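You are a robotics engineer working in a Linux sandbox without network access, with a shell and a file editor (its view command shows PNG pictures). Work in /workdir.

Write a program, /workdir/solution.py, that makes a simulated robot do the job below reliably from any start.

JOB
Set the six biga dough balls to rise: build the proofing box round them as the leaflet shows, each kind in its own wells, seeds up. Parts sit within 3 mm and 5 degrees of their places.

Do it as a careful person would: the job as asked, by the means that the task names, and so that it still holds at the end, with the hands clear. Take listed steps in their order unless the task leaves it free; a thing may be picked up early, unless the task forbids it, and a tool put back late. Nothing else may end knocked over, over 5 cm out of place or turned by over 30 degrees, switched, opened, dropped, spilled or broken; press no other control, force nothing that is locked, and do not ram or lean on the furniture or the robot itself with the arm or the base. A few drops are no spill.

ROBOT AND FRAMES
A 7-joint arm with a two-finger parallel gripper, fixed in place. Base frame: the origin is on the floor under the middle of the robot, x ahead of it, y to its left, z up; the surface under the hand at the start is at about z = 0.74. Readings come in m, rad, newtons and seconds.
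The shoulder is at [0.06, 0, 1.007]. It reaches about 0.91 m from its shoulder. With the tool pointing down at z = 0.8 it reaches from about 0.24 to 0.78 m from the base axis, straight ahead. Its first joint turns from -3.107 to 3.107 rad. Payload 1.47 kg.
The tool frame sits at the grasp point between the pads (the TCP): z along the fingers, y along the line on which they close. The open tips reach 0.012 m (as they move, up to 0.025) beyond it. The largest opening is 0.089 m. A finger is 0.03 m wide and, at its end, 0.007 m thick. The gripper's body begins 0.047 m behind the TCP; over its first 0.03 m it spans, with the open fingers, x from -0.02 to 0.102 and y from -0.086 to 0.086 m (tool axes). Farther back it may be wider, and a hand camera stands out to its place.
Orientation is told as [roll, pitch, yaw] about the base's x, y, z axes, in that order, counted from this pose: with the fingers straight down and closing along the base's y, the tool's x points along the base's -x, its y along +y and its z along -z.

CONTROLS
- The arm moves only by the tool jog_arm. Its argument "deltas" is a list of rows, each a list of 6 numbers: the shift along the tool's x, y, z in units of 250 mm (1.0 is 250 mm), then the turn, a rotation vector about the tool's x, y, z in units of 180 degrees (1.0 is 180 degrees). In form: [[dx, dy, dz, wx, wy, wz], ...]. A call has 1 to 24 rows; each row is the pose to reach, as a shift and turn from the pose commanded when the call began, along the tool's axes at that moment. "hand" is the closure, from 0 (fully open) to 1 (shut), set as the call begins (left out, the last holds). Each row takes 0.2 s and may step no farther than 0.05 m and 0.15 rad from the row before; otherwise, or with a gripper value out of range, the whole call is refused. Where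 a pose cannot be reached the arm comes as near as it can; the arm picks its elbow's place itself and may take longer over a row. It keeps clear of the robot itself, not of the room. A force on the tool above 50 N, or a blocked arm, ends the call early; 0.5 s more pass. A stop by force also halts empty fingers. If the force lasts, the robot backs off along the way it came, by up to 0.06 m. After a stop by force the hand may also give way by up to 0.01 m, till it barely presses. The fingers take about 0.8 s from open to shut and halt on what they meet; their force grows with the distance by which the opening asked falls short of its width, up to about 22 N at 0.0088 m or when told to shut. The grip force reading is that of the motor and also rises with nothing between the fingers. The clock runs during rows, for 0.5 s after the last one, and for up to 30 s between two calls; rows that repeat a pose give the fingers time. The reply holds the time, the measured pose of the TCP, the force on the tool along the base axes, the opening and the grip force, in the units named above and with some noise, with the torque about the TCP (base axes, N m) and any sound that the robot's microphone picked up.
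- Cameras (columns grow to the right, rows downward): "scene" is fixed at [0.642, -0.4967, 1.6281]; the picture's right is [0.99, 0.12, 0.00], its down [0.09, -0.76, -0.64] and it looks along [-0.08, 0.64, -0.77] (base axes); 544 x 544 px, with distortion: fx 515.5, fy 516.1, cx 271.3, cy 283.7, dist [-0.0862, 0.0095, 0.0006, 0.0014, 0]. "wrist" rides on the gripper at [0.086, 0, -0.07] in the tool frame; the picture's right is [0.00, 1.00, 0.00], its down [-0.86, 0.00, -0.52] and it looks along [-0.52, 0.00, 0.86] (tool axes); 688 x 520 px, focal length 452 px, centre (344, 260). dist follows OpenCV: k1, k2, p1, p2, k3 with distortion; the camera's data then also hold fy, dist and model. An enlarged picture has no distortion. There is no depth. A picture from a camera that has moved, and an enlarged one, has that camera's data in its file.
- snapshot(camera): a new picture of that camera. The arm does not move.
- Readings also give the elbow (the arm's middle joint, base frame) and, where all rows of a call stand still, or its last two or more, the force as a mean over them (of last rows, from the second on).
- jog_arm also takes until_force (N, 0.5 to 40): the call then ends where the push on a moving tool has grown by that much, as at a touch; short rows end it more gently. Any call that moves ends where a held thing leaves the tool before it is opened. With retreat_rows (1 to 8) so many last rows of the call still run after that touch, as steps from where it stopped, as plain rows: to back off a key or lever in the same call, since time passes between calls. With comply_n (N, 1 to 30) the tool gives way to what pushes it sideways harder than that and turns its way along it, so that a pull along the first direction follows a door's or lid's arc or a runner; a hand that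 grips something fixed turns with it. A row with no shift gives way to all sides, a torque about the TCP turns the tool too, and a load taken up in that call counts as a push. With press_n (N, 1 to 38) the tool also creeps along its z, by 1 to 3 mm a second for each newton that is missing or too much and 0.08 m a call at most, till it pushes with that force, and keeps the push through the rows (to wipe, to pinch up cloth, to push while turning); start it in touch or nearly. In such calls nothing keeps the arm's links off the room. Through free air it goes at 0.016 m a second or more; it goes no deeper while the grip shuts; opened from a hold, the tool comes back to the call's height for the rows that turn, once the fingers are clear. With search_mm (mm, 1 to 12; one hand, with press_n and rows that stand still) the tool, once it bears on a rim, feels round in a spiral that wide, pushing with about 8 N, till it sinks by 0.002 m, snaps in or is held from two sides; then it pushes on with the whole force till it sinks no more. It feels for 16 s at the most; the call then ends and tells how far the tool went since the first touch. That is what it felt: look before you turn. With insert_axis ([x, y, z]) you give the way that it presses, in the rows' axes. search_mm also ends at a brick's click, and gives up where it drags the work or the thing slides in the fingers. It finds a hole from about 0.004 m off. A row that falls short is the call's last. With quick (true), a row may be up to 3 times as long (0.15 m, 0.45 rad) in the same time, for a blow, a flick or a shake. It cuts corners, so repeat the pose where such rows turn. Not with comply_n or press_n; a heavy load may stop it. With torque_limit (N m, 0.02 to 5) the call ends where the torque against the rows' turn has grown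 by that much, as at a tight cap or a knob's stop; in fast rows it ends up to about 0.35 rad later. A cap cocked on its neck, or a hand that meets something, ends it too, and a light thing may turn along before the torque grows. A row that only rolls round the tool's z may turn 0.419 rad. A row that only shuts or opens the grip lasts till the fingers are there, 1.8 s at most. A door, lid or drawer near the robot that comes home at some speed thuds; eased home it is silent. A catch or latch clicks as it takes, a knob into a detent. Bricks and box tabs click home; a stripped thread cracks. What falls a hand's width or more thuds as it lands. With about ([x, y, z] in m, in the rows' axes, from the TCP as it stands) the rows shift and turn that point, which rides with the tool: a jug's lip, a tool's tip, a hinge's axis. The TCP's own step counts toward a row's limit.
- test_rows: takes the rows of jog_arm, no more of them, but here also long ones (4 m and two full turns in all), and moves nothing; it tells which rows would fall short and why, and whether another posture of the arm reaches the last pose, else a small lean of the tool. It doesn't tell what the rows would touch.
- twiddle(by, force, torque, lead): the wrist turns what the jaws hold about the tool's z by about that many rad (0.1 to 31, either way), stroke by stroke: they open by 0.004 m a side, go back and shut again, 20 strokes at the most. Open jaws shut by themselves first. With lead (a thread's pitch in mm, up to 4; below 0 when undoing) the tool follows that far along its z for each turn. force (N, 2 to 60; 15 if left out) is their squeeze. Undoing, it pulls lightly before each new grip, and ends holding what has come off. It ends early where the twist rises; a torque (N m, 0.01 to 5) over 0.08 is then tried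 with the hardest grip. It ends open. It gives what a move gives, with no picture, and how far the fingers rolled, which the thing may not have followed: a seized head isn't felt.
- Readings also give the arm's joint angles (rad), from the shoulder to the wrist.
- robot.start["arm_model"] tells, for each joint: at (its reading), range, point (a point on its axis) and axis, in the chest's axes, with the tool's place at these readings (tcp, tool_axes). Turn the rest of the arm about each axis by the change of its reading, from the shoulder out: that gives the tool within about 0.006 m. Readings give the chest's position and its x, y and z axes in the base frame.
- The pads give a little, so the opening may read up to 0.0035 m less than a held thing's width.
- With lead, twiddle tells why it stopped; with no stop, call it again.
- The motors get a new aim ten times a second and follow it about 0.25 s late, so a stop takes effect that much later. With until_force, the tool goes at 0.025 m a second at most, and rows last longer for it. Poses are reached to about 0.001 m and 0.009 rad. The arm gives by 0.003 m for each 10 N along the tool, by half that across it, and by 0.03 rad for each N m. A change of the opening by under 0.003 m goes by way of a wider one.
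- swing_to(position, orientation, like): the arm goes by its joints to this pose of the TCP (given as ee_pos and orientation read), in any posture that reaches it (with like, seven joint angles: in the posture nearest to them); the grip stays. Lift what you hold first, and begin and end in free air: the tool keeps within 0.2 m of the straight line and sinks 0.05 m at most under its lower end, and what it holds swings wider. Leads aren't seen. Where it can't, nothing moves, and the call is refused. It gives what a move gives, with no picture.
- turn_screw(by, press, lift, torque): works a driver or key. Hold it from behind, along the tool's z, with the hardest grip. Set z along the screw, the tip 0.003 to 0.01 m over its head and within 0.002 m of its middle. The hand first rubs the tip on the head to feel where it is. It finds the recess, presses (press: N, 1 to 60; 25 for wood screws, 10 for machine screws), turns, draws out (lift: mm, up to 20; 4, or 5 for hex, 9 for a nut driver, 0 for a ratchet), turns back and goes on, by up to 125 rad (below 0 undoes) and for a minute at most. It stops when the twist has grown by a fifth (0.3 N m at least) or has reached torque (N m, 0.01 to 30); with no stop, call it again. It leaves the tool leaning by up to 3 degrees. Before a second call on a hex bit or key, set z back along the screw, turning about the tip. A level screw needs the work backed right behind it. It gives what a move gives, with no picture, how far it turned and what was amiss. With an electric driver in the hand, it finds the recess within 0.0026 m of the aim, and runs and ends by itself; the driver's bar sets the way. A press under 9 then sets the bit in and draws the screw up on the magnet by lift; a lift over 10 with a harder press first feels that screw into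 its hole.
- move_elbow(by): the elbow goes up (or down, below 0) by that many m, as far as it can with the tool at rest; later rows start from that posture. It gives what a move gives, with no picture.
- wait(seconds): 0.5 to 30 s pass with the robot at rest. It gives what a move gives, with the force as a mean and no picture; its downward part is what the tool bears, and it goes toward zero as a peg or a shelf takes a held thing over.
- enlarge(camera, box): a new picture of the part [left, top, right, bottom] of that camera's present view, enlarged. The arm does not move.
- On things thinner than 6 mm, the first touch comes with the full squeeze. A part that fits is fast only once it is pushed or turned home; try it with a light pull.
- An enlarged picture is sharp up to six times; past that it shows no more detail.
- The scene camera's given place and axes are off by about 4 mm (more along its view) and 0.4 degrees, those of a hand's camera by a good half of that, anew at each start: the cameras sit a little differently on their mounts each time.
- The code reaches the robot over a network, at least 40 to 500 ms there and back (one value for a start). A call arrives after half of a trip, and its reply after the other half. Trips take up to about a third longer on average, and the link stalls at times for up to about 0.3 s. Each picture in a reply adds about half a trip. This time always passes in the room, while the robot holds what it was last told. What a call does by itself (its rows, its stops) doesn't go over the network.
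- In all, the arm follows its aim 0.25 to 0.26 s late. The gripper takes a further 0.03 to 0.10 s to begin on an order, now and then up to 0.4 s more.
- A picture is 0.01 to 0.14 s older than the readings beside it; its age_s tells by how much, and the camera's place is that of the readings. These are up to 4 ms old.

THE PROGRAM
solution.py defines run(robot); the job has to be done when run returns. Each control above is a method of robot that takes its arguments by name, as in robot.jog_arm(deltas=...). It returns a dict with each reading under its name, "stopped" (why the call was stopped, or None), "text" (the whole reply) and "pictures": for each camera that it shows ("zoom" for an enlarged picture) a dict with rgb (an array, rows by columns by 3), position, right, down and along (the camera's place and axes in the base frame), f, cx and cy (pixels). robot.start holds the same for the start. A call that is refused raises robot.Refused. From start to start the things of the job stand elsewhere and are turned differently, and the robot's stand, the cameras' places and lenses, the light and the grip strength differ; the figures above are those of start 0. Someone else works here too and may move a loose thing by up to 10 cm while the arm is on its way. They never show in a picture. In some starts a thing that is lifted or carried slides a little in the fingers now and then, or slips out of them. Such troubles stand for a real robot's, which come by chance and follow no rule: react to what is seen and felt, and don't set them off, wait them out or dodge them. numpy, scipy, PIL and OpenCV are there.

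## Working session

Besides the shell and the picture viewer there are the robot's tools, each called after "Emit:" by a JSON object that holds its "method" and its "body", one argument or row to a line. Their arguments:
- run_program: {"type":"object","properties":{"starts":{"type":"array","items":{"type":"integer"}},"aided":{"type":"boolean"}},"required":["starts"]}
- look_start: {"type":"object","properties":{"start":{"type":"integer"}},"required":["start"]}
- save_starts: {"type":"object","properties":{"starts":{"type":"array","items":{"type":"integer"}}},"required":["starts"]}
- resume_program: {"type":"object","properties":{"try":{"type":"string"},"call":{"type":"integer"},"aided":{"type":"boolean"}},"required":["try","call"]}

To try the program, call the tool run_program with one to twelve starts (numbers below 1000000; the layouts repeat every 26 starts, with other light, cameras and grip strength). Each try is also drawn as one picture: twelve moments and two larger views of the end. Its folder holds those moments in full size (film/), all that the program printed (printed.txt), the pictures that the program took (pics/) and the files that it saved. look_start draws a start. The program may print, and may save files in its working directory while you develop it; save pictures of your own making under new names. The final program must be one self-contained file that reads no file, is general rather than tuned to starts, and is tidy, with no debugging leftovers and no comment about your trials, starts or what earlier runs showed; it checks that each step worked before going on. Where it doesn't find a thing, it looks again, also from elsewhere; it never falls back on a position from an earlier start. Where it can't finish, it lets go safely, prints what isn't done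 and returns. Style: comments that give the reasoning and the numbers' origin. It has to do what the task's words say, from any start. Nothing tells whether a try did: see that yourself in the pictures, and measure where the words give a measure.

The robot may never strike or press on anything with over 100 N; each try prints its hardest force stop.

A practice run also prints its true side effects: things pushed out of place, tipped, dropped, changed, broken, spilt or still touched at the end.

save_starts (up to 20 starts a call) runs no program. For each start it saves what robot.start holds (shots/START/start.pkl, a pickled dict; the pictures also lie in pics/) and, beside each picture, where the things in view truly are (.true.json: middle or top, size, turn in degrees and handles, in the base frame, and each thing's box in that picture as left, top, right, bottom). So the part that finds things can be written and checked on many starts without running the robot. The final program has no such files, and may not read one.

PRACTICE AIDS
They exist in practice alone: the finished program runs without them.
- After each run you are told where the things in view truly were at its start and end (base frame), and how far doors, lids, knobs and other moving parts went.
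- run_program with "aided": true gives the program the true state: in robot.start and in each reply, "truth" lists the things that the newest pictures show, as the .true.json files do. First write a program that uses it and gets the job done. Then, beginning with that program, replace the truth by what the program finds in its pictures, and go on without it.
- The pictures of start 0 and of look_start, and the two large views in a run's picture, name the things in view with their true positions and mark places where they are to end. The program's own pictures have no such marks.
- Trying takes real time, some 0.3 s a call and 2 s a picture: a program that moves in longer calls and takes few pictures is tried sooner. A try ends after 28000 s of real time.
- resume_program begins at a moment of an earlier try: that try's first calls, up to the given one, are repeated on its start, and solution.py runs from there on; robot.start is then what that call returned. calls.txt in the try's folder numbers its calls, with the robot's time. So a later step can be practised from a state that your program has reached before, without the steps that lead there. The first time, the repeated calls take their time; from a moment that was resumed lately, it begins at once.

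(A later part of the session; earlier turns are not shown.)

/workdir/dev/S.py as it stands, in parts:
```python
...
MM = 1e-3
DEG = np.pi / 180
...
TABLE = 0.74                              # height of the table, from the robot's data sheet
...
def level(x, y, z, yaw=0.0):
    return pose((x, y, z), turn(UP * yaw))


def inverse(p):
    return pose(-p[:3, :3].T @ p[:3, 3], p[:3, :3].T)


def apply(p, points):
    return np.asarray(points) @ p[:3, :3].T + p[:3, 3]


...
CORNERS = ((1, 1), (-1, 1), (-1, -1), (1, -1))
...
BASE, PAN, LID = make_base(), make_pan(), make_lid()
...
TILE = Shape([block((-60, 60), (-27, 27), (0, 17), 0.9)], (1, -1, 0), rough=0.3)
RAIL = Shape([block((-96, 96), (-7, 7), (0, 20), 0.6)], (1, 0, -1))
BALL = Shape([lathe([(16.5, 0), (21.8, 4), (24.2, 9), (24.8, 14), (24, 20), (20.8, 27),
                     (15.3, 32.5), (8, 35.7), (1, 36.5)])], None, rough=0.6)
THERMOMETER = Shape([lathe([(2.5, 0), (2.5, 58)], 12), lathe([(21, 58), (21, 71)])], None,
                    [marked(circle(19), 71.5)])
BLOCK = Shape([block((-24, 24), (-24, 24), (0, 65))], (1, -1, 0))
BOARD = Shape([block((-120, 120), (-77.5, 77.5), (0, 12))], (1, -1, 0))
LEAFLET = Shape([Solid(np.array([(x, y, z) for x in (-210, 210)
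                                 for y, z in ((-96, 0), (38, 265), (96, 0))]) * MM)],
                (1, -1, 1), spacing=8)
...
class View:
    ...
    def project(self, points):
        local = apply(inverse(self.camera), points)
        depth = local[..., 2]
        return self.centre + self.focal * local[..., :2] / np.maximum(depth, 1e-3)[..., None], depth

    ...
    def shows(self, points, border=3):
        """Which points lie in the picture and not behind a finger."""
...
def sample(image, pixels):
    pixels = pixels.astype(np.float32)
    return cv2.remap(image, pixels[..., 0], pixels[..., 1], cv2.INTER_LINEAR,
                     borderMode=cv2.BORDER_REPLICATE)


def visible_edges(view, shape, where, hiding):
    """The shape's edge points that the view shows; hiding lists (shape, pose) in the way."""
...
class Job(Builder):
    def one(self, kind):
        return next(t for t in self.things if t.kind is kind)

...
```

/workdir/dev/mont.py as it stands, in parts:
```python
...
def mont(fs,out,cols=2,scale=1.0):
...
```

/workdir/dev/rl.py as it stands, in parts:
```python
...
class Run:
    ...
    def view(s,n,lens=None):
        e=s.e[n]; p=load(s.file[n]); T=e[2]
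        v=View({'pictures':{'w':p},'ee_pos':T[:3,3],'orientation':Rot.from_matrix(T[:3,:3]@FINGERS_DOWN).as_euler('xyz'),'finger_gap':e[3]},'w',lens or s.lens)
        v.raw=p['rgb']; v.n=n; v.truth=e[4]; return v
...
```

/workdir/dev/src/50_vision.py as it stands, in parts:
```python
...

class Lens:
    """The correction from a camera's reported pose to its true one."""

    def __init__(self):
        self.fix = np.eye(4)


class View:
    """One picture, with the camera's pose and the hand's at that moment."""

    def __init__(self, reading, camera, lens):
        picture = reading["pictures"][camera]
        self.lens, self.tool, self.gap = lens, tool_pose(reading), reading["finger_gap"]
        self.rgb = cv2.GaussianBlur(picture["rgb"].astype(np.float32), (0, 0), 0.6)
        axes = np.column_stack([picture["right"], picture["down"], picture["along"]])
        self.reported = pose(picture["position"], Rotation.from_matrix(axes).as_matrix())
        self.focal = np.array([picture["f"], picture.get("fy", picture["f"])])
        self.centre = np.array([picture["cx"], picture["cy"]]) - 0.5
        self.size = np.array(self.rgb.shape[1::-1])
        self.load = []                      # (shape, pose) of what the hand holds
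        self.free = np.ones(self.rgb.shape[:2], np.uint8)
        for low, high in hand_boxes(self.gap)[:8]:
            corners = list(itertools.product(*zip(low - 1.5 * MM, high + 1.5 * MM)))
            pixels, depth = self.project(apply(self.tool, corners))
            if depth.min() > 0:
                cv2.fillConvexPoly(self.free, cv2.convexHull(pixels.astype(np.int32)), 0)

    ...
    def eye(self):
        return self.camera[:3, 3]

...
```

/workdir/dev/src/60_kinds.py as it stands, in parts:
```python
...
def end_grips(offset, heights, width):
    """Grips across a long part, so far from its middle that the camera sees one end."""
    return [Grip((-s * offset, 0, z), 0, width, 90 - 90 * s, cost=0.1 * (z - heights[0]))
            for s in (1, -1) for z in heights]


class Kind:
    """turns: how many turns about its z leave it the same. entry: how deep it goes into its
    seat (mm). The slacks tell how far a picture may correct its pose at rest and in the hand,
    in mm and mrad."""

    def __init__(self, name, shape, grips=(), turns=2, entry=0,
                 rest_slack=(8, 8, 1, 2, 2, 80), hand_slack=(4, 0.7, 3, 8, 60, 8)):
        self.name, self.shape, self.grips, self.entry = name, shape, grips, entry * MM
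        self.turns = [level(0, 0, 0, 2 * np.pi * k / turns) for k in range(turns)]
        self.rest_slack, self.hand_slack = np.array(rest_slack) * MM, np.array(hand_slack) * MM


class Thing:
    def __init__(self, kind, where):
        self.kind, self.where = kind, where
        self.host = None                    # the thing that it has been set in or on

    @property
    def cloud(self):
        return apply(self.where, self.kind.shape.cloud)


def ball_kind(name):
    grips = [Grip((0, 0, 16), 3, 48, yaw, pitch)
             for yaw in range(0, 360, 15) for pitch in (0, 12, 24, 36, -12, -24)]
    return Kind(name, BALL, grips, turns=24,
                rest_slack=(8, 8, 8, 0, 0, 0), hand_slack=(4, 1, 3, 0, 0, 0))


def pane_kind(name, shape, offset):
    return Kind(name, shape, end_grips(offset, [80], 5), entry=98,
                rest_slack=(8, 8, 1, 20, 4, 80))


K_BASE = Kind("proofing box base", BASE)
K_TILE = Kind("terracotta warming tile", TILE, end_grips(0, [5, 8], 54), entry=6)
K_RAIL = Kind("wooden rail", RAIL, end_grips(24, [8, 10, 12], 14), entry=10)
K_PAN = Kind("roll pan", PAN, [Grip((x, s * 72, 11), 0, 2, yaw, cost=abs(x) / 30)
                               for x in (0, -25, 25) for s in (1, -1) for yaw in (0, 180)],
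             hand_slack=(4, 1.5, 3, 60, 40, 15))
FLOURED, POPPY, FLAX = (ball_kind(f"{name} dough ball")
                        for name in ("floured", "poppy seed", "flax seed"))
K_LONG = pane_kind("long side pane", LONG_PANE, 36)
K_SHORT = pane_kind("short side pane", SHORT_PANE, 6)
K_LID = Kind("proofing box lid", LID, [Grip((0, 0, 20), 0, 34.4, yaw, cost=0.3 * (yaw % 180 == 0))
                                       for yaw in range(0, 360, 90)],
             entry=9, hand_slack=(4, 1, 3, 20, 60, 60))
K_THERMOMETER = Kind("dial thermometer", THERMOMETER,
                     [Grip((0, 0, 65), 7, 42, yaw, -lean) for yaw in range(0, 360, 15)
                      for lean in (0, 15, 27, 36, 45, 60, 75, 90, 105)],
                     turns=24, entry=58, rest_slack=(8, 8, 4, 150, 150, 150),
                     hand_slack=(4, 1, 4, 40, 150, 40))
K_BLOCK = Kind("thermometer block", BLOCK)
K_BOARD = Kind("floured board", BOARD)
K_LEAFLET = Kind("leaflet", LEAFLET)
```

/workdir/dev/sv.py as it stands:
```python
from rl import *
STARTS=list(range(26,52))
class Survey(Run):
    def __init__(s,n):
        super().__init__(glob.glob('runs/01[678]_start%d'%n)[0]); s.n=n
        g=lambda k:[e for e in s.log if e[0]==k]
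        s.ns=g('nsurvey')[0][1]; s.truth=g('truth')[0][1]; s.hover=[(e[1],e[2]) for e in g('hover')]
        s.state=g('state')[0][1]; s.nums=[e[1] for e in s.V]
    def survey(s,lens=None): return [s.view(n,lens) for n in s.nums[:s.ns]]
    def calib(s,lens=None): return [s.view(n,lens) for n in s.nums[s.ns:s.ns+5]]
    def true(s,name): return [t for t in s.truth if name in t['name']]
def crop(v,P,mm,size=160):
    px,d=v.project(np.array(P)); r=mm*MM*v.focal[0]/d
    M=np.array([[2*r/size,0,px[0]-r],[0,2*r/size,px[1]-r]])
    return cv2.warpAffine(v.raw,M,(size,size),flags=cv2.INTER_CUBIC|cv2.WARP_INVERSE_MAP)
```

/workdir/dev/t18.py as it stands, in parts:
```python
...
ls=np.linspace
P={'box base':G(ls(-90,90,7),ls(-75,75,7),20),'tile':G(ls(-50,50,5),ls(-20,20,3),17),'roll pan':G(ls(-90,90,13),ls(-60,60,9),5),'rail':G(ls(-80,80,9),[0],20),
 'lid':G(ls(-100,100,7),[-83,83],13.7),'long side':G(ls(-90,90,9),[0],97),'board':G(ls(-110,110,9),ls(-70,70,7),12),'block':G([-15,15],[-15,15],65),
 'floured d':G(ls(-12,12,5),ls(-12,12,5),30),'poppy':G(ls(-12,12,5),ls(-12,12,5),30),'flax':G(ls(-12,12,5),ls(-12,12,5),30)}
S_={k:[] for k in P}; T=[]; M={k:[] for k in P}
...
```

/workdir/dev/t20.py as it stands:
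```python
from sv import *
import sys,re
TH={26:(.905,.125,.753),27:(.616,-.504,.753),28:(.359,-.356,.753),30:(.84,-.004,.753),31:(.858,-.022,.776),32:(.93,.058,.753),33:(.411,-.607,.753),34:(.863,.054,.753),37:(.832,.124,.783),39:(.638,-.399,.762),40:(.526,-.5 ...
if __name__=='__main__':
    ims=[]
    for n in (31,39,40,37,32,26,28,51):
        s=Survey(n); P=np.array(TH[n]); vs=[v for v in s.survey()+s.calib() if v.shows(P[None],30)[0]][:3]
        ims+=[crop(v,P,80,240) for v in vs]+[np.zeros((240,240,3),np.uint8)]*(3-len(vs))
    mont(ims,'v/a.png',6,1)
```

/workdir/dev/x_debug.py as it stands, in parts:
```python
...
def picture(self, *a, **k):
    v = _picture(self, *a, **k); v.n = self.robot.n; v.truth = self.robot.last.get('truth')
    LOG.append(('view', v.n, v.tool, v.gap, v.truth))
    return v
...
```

View /workdir/v/a.png

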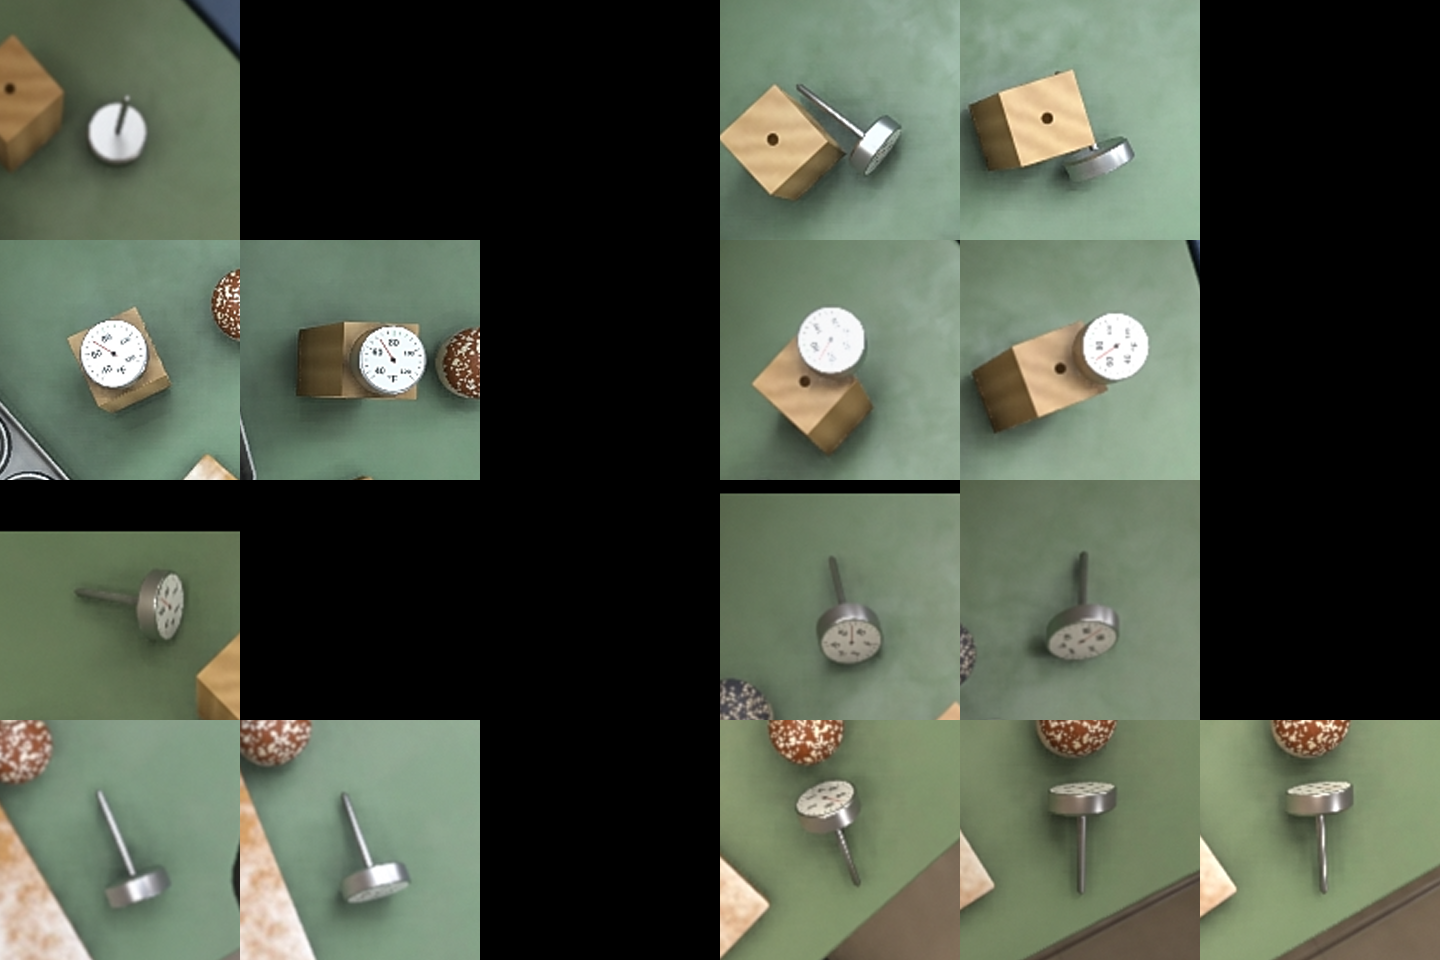

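```bash
cd /workdir && cat > dev/t21.py <<'E'
from sv import *
def tones(v):
    L=np.log(v.rgb+4); r,g,b=L.transpose(2,0,1)
    green=(g-r>.06)&(g-b>.06)&(v.free>0)
    t=np.median(L[green],0); D=L-t
    return np.dstack([D[...,0]-D[...,1],D[...,2]-D[...,1],D[...,1]])
G=lambda x,y,z:np.array([(a,b,z) for a in x for b in y])*MM
ls=np.linspace
P={'floured d':G(ls(-14,14,7),ls(-14,14,7),26),'poppy':G(ls(-14,14,7),ls(-14,14,7),26),'flax':G(ls(-14,14,7),ls(-14,14,7),26),'roll pan':G(ls(-90,90,13),ls(-60,60,9),5),'box base':G(ls(-90,90,7),ls(-75,75,7),20),'rail':G(ls(-80,80,9),[0],20),'tile':G(ls(-50,50,5),ls(-20,20,3),17)}
S_={k:[] for k in P}
for n in STARTS:
    s=Survey(n)
    for v in s.survey():
        F=tones(v); B=cv2.GaussianBlur(F,(0,0),2.5); l=F[...,2]
        k=np.ones((5,5),np.uint8)
        th=cv2.GaussianBlur(np.minimum(l-cv2.morphologyEx(l,cv2.MORPH_OPEN,k),.3),(0,0),2.5)
        F=np.dstack([B,th])
        for k,p in P.items():
            for tr in s.true(k):
                w=level(*tr['centre'][:2],tr['centre'][2]-tr['size'][2]/2,tr['yaw']*DEG); q=apply(w,p); ok=v.shows(q)
                if ok.mean()>.9: S_[k].append(sample(F,v.project(q[ok])[0][None])[0])
for k in P:
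    x=np.vstack(S_[k]); print('%-10s'%k,*['| %5.2f %5.2f %5.2f'%(*np.percentile(x[:,i],[7,50,93]),) for i in range(4)])
ims=[]
for n in (31,48):
    s=Survey(n); v=s.survey()[-1]; F=tones(v)
    ims+=[v.raw]+[np.repeat(np.clip(128+F[...,i:i+1]*k,0,255),3,2).astype(np.uint8) for i,k in ((0,220),(1,300))]
mont(ims,'v/a.png',3,.7)
E
python3 dev/t21.py
```

```text
floured d  |  0.14  0.19  0.22 |  0.06  0.12  0.19 |  0.36  0.59  0.77 |  0.00  0.00  0.01
poppy      |  0.14  0.17  0.20 |  0.17  0.23  0.28 | -0.34 -0.05  0.19 |  0.10  0.15  0.19
flax       |  0.33  0.41  0.51 | -0.08  0.02  0.09 | -0.25  0.06  0.31 |  0.10  0.16  0.20
roll pan   |  0.13  0.16  0.18 |  0.17  0.21  0.24 | -0.06  0.30  0.71 |  0.00  0.02  0.14
box base   |  0.15  0.17  0.18 |  0.16  0.18  0.22 |  0.33  0.64  0.82 |  0.00  0.00  0.04
rail       |  0.35  0.39  0.41 | -0.22 -0.16 -0.09 |  0.05  0.23  0.43 |  0.00  0.01  0.03
tile       |  0.67  0.70  0.74 | -0.19 -0.16 -0.14 | -0.20 -0.09  0.06 |  0.00  0.01  0.01
```

View /workdir/v/a.png

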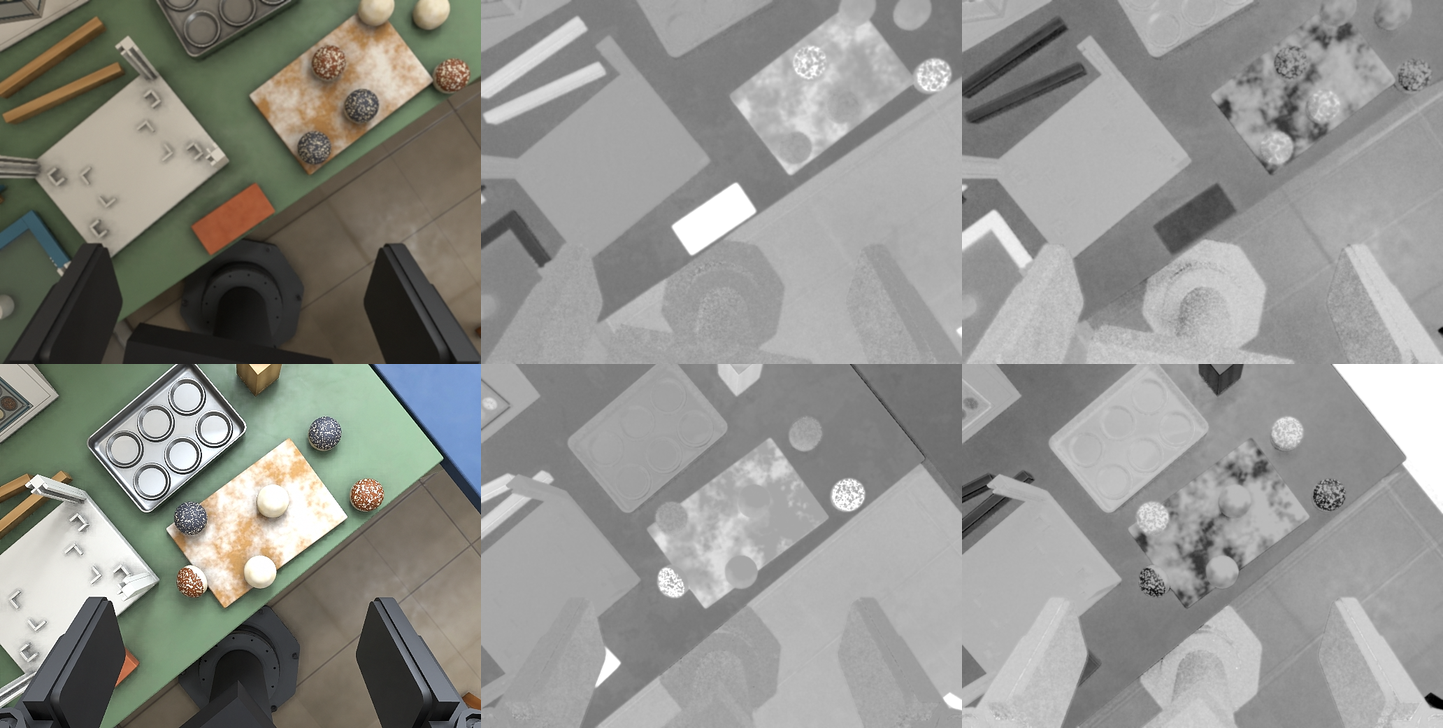

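```bash
cd /workdir && cat > dev/t22.py <<'E'
from sv import *
import sys,time
def prep(v,scale,mode):
    k=max(int(5.5*MM*scale)|1,3); K=cv2.getStructuringElement(cv2.MORPH_ELLIPSE,(k,k))
    L=np.log(v.rgb+10)
    O=cv2.morphologyEx(L,cv2.MORPH_OPEN,K)
    return L,O
def ballscore(v,where,shifts,mode,hiding=()):
    rows=visible_edges(v,BALL,where,hiding); P=apply(where,rows[:,0])
    scale=v.focal[0]/v.project(where[:3,3])[1]
    L,O=prep(v,scale,mode)
    d=mode['d']*MM
    bl=lambda I:cv2.GaussianBlur(I,(0,0),mode['s']*MM*scale)
    Q=P[None]+shifts[:,None]
    pi,po=v.project(Q-d*rows[:,2])[0],v.project(Q+d*rows[:,2])[0]
    def con(I):
        I=bl(I); D=sample(I,pi)-sample(I,po); m=D.mean(-1,keepdims=True)
        return np.sqrt(m[...,0]**2+mode['c']**2*((D-m)**2).sum(-1))
    if mode['im']=='raw': c=con(L)
    elif mode['im']=='open': c=con(O)
    elif mode['im']=='mix': c=np.where(rows[:,0,2]<mode['z']*MM,con(L),con(O))
    s=(c/(c+mode['sat'])).mean(1)
    if mode.get('pen'):
        T=np.minimum((L-O).mean(-1),.3)/.15; T=cv2.GaussianBlur(T,(0,0),1*MM*scale)
        s-=mode['pen']*sample(T,v.project(Q+3*MM*rows[:,2])[0]).mean(1)
    return s
g=np.arange(-14,14.1,1)*MM; SH=np.array([(x,y,0) for x in g for y in g])
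def cases():
    C=[]
    for n in STARTS:
        s=Survey(n); base=[w for k,w,h in s.state['things'] if 'base' in k][0]
        for call,t in s.hover:
            if 'ball' in t['name']:
                C.append((n,t['name'][:4],t['tilt'],s.view(call),level(*t['centre'][:2],t['centre'][2]-.0182),[(BASE,base)]))
    return C
if __name__=='__main__':
    C=cases()
    base=dict(d=1,s=.5,c=2,im='raw',sat=.1,z=14)
    for ch in [{},dict(im='open'),dict(im='mix'),dict(pen=.3),dict(im='open',pen=.3),dict(im='mix',pen=.3),dict(im='mix',pen=.3,d=1.5,s=.8),dict(im='open',pen=.3,d=1.5,s=.8),dict(pen=.3,d=1.5,s=.8)]:
        mode={**base,**ch}; R={}
        for n,k,tilt,v,w,h in C:
            sc=ballscore(v,w,SH,mode,h); b=sc.argmax(); e=np.linalg.norm(SH[b])/MM
            far=np.linalg.norm(SH,axis=1)>5*MM
            R.setdefault((k,tilt>5),[]).append((e,sc[~far].max()-sc[far].max(),sc[b]))
        print(ch); print('   ',*['%s%d e %.1f/%.1f m %.2f/%.2f|'%(k[0],k[1],np.median(np.array(r)[:,0]),np.array(r)[:,0].max(),np.median(np.array(r)[:,1]),np.array(r)[:,1].min()) for k,r in sorted(R.items())])
E
python3 dev/t22.py
```

```text
{}
    flax0 e 1.4/5.4 m 0.08/-0.01| flax1 e 1.4/2.2 m 0.11/0.04| flou0 e 1.0/2.0 m 0.16/0.06| flou1 e 2.0/3.2 m 0.19/0.06| popp0 e 1.4/3.6 m 0.13/0.05| popp1 e 3.2/4.1 m 0.08/0.01|
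{'im': 'open'}
    flax0 e 2.2/4.5 m 0.09/0.01| flax1 e 1.4/3.2 m 0.15/0.10| flou0 e 1.0/2.0 m 0.16/0.06| flou1 e 2.0/3.2 m 0.19/0.06| popp0 e 2.8/4.5 m 0.13/0.01| popp1 e 3.0/4.1 m 0.06/0.03|
{'im': 'mix'}
    flax0 e 1.4/3.2 m 0.13/0.03| flax1 e 2.0/3.2 m 0.15/0.04| flou0 e 1.0/2.0 m 0.16/0.06| flou1 e 2.0/3.2 m 0.19/0.06| popp0 e 1.4/2.8 m 0.16/0.06| popp1 e 1.4/4.1 m 0.07/0.01|
{'pen': 0.3}
    flax0 e 1.4/4.1 m 0.16/0.02| flax1 e 2.0/2.2 m 0.13/0.08| flou0 e 1.0/2.0 m 0.15/0.06| flou1 e 2.0/3.2 m 0.19/0.06| popp0 e 1.4/3.2 m 0.19/0.05| popp1 e 3.2/4.1 m 0.15/0.05|
{'im': 'open', 'pen': 0.3}
    flax0 e 2.0/4.1 m 0.15/0.04| flax1 e 1.4/3.6 m 0.17/0.14| flou0 e 1.0/2.0 m 0.16/0.05| flou1 e 2.0/3.2 m 0.19/0.06| popp0 e 2.8/3.6 m 0.17/0.05| popp1 e 3.0/4.1 m 0.12/0.05|
{'im': 'mix', 'pen': 0.3}
    flax0 e 1.4/3.2 m 0.22/0.06| flax1 e 2.0/3.6 m 0.18/0.08| flou0 e 1.0/2.0 m 0.15/0.05| flou1 e 2.0/3.2 m 0.19/0.06| popp0 e 1.4/2.0 m 0.23/0.12| popp1 e 1.4/4.1 m 0.15/0.04|
{'im': 'mix', 'pen': 0.3, 'd': 1.5, 's': 0.8}
    flax0 e 1.4/3.2 m 0.17/0.04| flax1 e 1.4/2.8 m 0.13/0.08| flou0 e 1.0/4.1 m 0.10/0.01| flou1 e 1.7/3.2 m 0.11/0.03| popp0 e 1.4/3.2 m 0.18/0.08| popp1 e 1.4/3.0 m 0.13/0.03|
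{'im': 'open', 'pen': 0.3, 'd': 1.5, 's': 0.8}
    flax0 e 2.2/3.2 m 0.15/0.04| flax1 e 1.4/3.6 m 0.14/0.09| flou0 e 1.0/4.1 m 0.10/0.01| flou1 e 1.7/3.2 m 0.11/0.03| popp0 e 2.8/3.2 m 0.15/0.07| popp1 e 2.0/4.1 m 0.08/0.03|
{'pen': 0.3, 'd': 1.5, 's': 0.8}
    flax0 e 2.2/4.1 m 0.14/0.02| flax1 e 1.4/2.8 m 0.13/0.05| flou0 e 1.2/4.1 m 0.09/0.01| flou1 e 1.7/3.2 m 0.11/0.03| popp0 e 2.0/3.2 m 0.16/0.04| popp1 e 1.4/3.0 m 0.13/0.04|
```

```bash
cd /workdir && python3 - <<'E'
import re
p='dev/src/50_vision.py'; s=open(p).read()
s=s.replace('''class Lens:
    """The correction from a camera's reported pose to its true one."""

    def __init__(self):
        self.fix = np.eye(4)
''','''class Lens:
    """The correction from a camera's reported pose to its true one, and its colour cast."""

    def __init__(self):
        self.fix, self.cast = np.eye(4), np.zeros(2, np.float32)

    def balance(self, views):
        """Takes the green of the table as the zero of all hues."""
        hues = np.vstack([view.hues[view.free > 0][::7] for view in views])
        self.cast = np.median(hues[(hues < -0.04).all(1)], axis=0)


def blurred(image, sigma):
    return cv2.GaussianBlur(image, (0, 0), sigma)


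def despeckled(image, size):
    """The image without its bright specks of up to size pixels."""
    size = int(np.clip(size, 3, 41)) | 1
    return cv2.morphologyEx(image, cv2.MORPH_OPEN,
                            cv2.getStructuringElement(cv2.MORPH_ELLIPSE, (size, size)))
''')
s=s.replace('''        self.rgb = cv2.GaussianBlur(picture["rgb"].astype(np.float32), (0, 0), 0.6)
''','''        self.rgb = blurred(picture["rgb"].astype(np.float32), 0.6)
        # Ratios of colours stay the same in light and shade, hence the logarithm.
        self.log = np.log(self.rgb + 6)
        self.hues = self.log[..., ::2] - self.log[..., 1:2]
''')
open(p,'w').write(s)
E
cat > dev/src/65_find.py <<'E'
# --------------------------------------------------------------------------------------
# Finding things
# --------------------------------------------------------------------------------------

CELL = 3 * MM               # the grid of the maps that show the table from above


def likeness(view, tint, scale):
    """From 0 to 1, how well each pixel fits a tint; scale is in pixels per metre."""
    grey = view.log[..., 1]
    specks = np.minimum(grey - despeckled(grey, SPECK * scale), 0.3)
    features = np.dstack([blurred(view.hues - view.lens.cast, (1 + 2 * (tint[2][0] > 0)) * MM * scale),
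                          blurred(specks, 3 * MM * scale)])
    low, high = np.float32(tint).T
    return np.clip(np.minimum(features - low, high - features) / 0.04 + 0.5, 0, 1).prod(2)


class Overhead:
    """A square of the table as seen from straight above, pieced together from views."""

    def __init__(self, views, middle, half):
        self.views, self.corner = views, np.asarray(middle)[:2] - half
        self.size = (int(2 * half / CELL),) * 2

    def place(self, column, row):
        return self.corner + CELL * np.array([column, row]).T

    def map(self, tint, z):
        """+0.5 where the views show the tint at height z, -0.5 where not, 0 where unseen."""
        total, count = np.zeros((2, *self.size), np.float32)
        cells = np.array([[CELL, 0, self.corner[0]], [0, CELL, self.corner[1]], [0, 0, z], [0, 0, 1]])
        for view in self.views:
            lens = np.vstack([np.c_[np.diag(view.focal), view.centre], (0, 0, 1)])
            match = likeness(view, tint, view.focal[0] / (view.eye[2] - z)) - 0.5
            seen = cv2.warpPerspective(np.dstack([match * view.free, view.free]).astype(np.float32),
                                       lens @ inverse(view.camera)[:3] @ cells, self.size,
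                                       flags=cv2.INTER_LINEAR | cv2.WARP_INVERSE_MAP)
            total, count = total + seen[..., 0], count + seen[..., 1]
        return total / np.maximum(count, 1)

    def sightings(self, kind, z, most):
        """(score, pose) where the kind's footprint has its tint and the surroundings do not."""
        tinted = self.map(kind.tint, z + kind.face)
        half = int(np.hypot(*kind.shape.corners.T[:2]).max() / CELL) + 6
        yaws = np.arange(0, 2 * np.pi / len(kind.turns), 4 * DEG) if len(kind.turns) < 9 else [0]
        scores = []
        for yaw in yaws:
            inside = np.zeros((2 * half + 1,) * 2, np.uint8)
            for solid in kind.shape.solids:
                flat = apply(level(0, 0, 0, yaw), solid.corners)[:, :2] / CELL + half
                cv2.fillConvexPoly(inside, cv2.convexHull((16 * flat).astype(np.int32)), 1, shift=4)
            around = cv2.dilate(inside, np.ones((9, 9), np.uint8)) - inside
            scores.append(cv2.filter2D(tinted, -1, inside / inside.sum() - around / around.sum(),
                                       borderType=cv2.BORDER_CONSTANT))
        best, which, found = np.max(scores, 0), np.argmax(scores, 0), []
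        while len(found) < most and best.max() > 0.15:
            row, column = np.unravel_index(best.argmax(), best.shape)
            where = level(*self.place(column, row), z, yaws[which[row, column]])
            found.append((best.max(), where))
            span = np.maximum(np.abs(kind.shape.box[1, :2]) * 0.9, 0.02)
            flat = apply(where, [(*span * c, 0) for c in CORNERS])[:, :2] - self.corner
            cv2.fillConvexPoly(best, (flat / CELL).round().astype(np.int32), 0)
        return found
E
python3 - <<'E'
p='/workdir/dev/src/60_kinds.py'; s=open(p).read()
a=s.index('class Kind:'); b=s.index('class Thing:')
s=s[:a]+'''# Tints as ranges of log(red / green) and log(blue / green), both less the table's, and of
# how speckled the surface is. Measured on the parts, with a margin.
SPECK = 5.5 * MM            # the size of the dough's specks between the seeds
ANY = (-9, 9)
GREEN = ((-0.09, 0.08), (-0.1, 0.1), ANY)
PALE = ((0.09, 0.23), (0.11, 0.3), ANY)
WOODEN = ((0.3, 0.55), (-0.4, -0.04), ANY)
FLOURY = ((0.1, 0.5), (-0.3, 0.27), ANY)
BRICK_RED = ((0.57, 1), (-0.35, 0), ANY)
SKY_BLUE = ((-0.5, -0.08), (0.15, 0.55), ANY)
DOUGHY = ((0.1, 0.24), (0.02, 0.22), (-9, 0.04))
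BLUE_SEEDS = ((0.09, 0.25), (0.11, 0.36), (0.07, 9))
BROWN_SEEDS = ((0.27, 0.65), (-0.18, 0.15), (0.07, 9))


class Kind:
    """count: how many there are. face: the height at which the tint shows from above (mm).
    turns: how many turns about its z leave it the same. entry: how deep it goes into its
    seat (mm). The slacks tell how far a picture may correct its pose at rest and in the hand,
    in mm and mrad."""

    def __init__(self, name, count, shape, tint, face, grips=(), turns=2, entry=0,
                 rest_slack=(8, 8, 1, 2, 2, 80), hand_slack=(4, 0.7, 3, 8, 60, 8)):
        self.name, self.count, self.shape, self.grips = name, count, shape, grips
        self.tint, self.face, self.entry = tint, face * MM, entry * MM
        self.turns = [level(0, 0, 0, 2 * np.pi * k / turns) for k in range(turns)]
        self.rest_slack, self.hand_slack = np.array(rest_slack) * MM, np.array(hand_slack) * MM


'''+s[b:]
s=s.replace('def ball_kind(name):','def ball_kind(name, tint):').replace('Kind(name, BALL, grips,','Kind(f"{name} dough ball", 2, BALL, tint, 26, grips,')
s=s.replace('Kind(name, shape, end_grips(offset, [80], 5)','Kind(name, 2, shape, SKY_BLUE, 100, end_grips(offset, [80], 5)')
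s=s.replace('"proofing box base", BASE','"proofing box base", 1, BASE, PALE, 20').replace('tile", TILE,','tile", 1, TILE, BRICK_RED, 14,').replace('rail", RAIL,','rail", 2, RAIL, WOODEN, 14,')
s=s.replace('pan", PAN,','pan", 1, PAN, PALE, 20,').replace('lid", LID,','lid", 1, LID, SKY_BLUE, 13,').replace('thermometer", THERMOMETER,','thermometer", 1, THERMOMETER, PALE, 20,')
s=s.replace('block", BLOCK)','block", 1, BLOCK, WOODEN, 60, turns=4)').replace('board", BOARD)','board", 1, BOARD, FLOURY, 12)').replace('"leaflet", LEAFLET)','"leaflet", 1, LEAFLET, PALE, 10, turns=1)')
s=s.replace('''FLOURED, POPPY, FLAX = (ball_kind(f"{name} dough ball")
                        for name in ("floured", "poppy seed", "flax seed"))''','''FLOURED = ball_kind("floured", DOUGHY)
POPPY = ball_kind("poppy seed", BLUE_SEEDS)
FLAX = ball_kind("flax seed", BROWN_SEEDS)''')
open(p,'w').write(s)
E
python3 dev/build.py dev/x_debug.py dev/x_aided.py
cat > dev/t23.py <<'E'
from sv import *
from t20 import TH
import sys,time
KS=[K_BASE,K_PAN,K_LID,K_TILE,K_RAIL,K_LONG,K_SHORT,FLOURED,POPPY,FLAX,K_THERMOMETER,K_BLOCK,K_BOARD,K_LEAFLET]
for n in STARTS[::3]:
    s=Survey(n); L=Lens(); vs=s.survey(L); L.balance(vs); o=Overhead(vs,(.3,0),.95); t0=time.time(); out=[]
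    for k in KS:
        T=[np.array(t['centre']) for t in s.true(k.name)] or ([np.array(TH[n])] if k is K_THERMOMETER and n in TH else [])
        f=o.sightings(k,TABLE,k.count+2)
        def tag(w):
            d=min([np.hypot(*(c-w[:3,3])[:2]) for c in T]+[9]); return '*%d'%(d/MM) if d<.03 else ''
        out.append(k.name.split()[-1 if k in(K_BASE,K_LID,K_TILE,K_RAIL,K_PAN,K_BLOCK,K_BOARD,K_THERMOMETER) else 0][:5]+' '+' '.join('%d%s'%(100*a,tag(w)) for a,w in f))
    print(n,'%.1fs'%(time.time()-t0),L.cast,' | '.join(out))
E
python3 dev/t23.py
```

```text
26 33.7s [-0.11 -0.25] base 85*4 60 42 | pan 92*0 58 57 | lid 84*4 27 24 | tile 88*0 35 34 | rail 80*2 74*1 40 40 | long 57*7 45*3 42 38 | short 60 54 49 48 | flour 75*3 73*2 57 52 | poppy 71*1 68*5 26 26 | flax 75*3 73*4 27 27 | therm 84 76 74 | block 32 30 28 | board 84 76 56 | leafl 52 49 44
29 29.0s [-0.13 -0.23] base 82*4 63 41 | pan 90*4 60 57 | lid 85*3 26 25 | tile 88*2 38 34 | rail 78*2 73*6 47 43 | long 62*5 46*5 38 34 | short 63 55 49*4 45 | flour 74*5 70*1 55 50 | poppy 73*5 73*0 33 30 | flax 85*5 63*2 24 24 | therm 74 74 64 | block 29 28 26 | board 78 78 53 | leafl 50 48 45
32 35.1s [-0.14 -0.29] base 85*3 62 47 | pan 92*2 58 57 | lid 84*5 26 24 | tile 91*1 36 35 | rail 82*4 78*1 42 41 | long 67*4 55 54*4 39 | short 74 64 56 55 | flour 87*3 67*4 56 53 | poppy 78*7 76*3 26 23 | flax 81*3 76*4 23 22 | therm 70 68 59*28 | block 82 37 36 | board 80 76 56 | leafl 52 51 47
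35 36.9s [-0.1  -0.25] base 85*2 65 43 | pan 94*5 59 58 | lid 80*4 24 24 | tile 90*6 36 34 | rail 80*4 77*2 42 40 | long 66*2 60*6 41 40 | short 70 60 56 50*6 | flour 83*5 61*4 57 51 | poppy 77*2 75*5 29 28 | flax 85*2 76*5 24 22 | therm 73 72 61 | block 78 45 26 | board 80 78 57 | leafl 51 44 43
38 37.0s [-0.11 -0.27] base 83*2 64 45 | pan 94*3 56 55 | lid 83*2 26 25 | tile 88*5 36 35 | rail 82*2 79*1 43 41 | long 78*4 61*4 42 38 | short 68 57 49 44*4 | flour 77*7 69*3 58 51 | poppy 72*5 69*5 29 23 | flax 78*1 76*3 23 23 | therm 88 76 73 | block 74 29 28 | board 84 72 53 | leafl 54 51 46
41 37.7s [-0.15 -0.18] base 84*3 63 42 | pan 93*2 57 57 | lid 87*1 26 26 | tile 89*1 38 36 | rail 79*2 75*2 41 41 | long 55*2 49*1 38 37 | short 62 52 51 50 | flour 81*3 58 49 48*5 | poppy 75*1 71*3 31 25 | flax 78*1 76*3 23 23 | therm 71 68 63 | block 62 30 28 | board 86 78 55 | leafl 49 47 42
44 37.9s [-0.15 -0.22] base 86*3 64 44 | pan 92*6 59 57 | lid 86*2 25 25 | tile 92*4 37 34 | rail 84*2 75*5 48 47 | long 65*0 46*5 40 38 | short 78 65 54*3 54 | flour 57 52 43 40*3 | poppy 73*4 68*5 30 23 | flax 79*1 76*5 23 22 | therm 84 72 58 | block 34 31 27 | board 83 77 57 | leafl 52 48 39
47 39.4s [-0.13 -0.23] base 85*3 63 46 | pan 95*3 58 58 | lid 82*5 25 24 | tile 87*2 35 34 | rail 78*4 75*2 40 40 | long 62*3 50*7 38 38 | short 68 63 50 47 | flour 69*5 56 52*4 46 | poppy 73*5 69*2 26 24 | flax 70*7 68*3 24 24 | therm 80 76 73 | block 71 61 38 | board 79 78 56 | leafl 52 50 42
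50 37.0s [-0.12 -0.22] base 84*3 63 43 | pan 91*2 58 57 | lid 92*3 27 26 | tile 91*0 36 35 | rail 83*3 75*2 42 41 | long 70*1 59*1 43 41 | short 63 53 49*3 49 | flour 82*7 64*4 60 53 | poppy 74*4 73*2 24 24 | flax 77*8 76*7 23 23 | therm 83 75 66*29 | block 71 40 30 | board 88 68 55 | leafl 53 49 45
```

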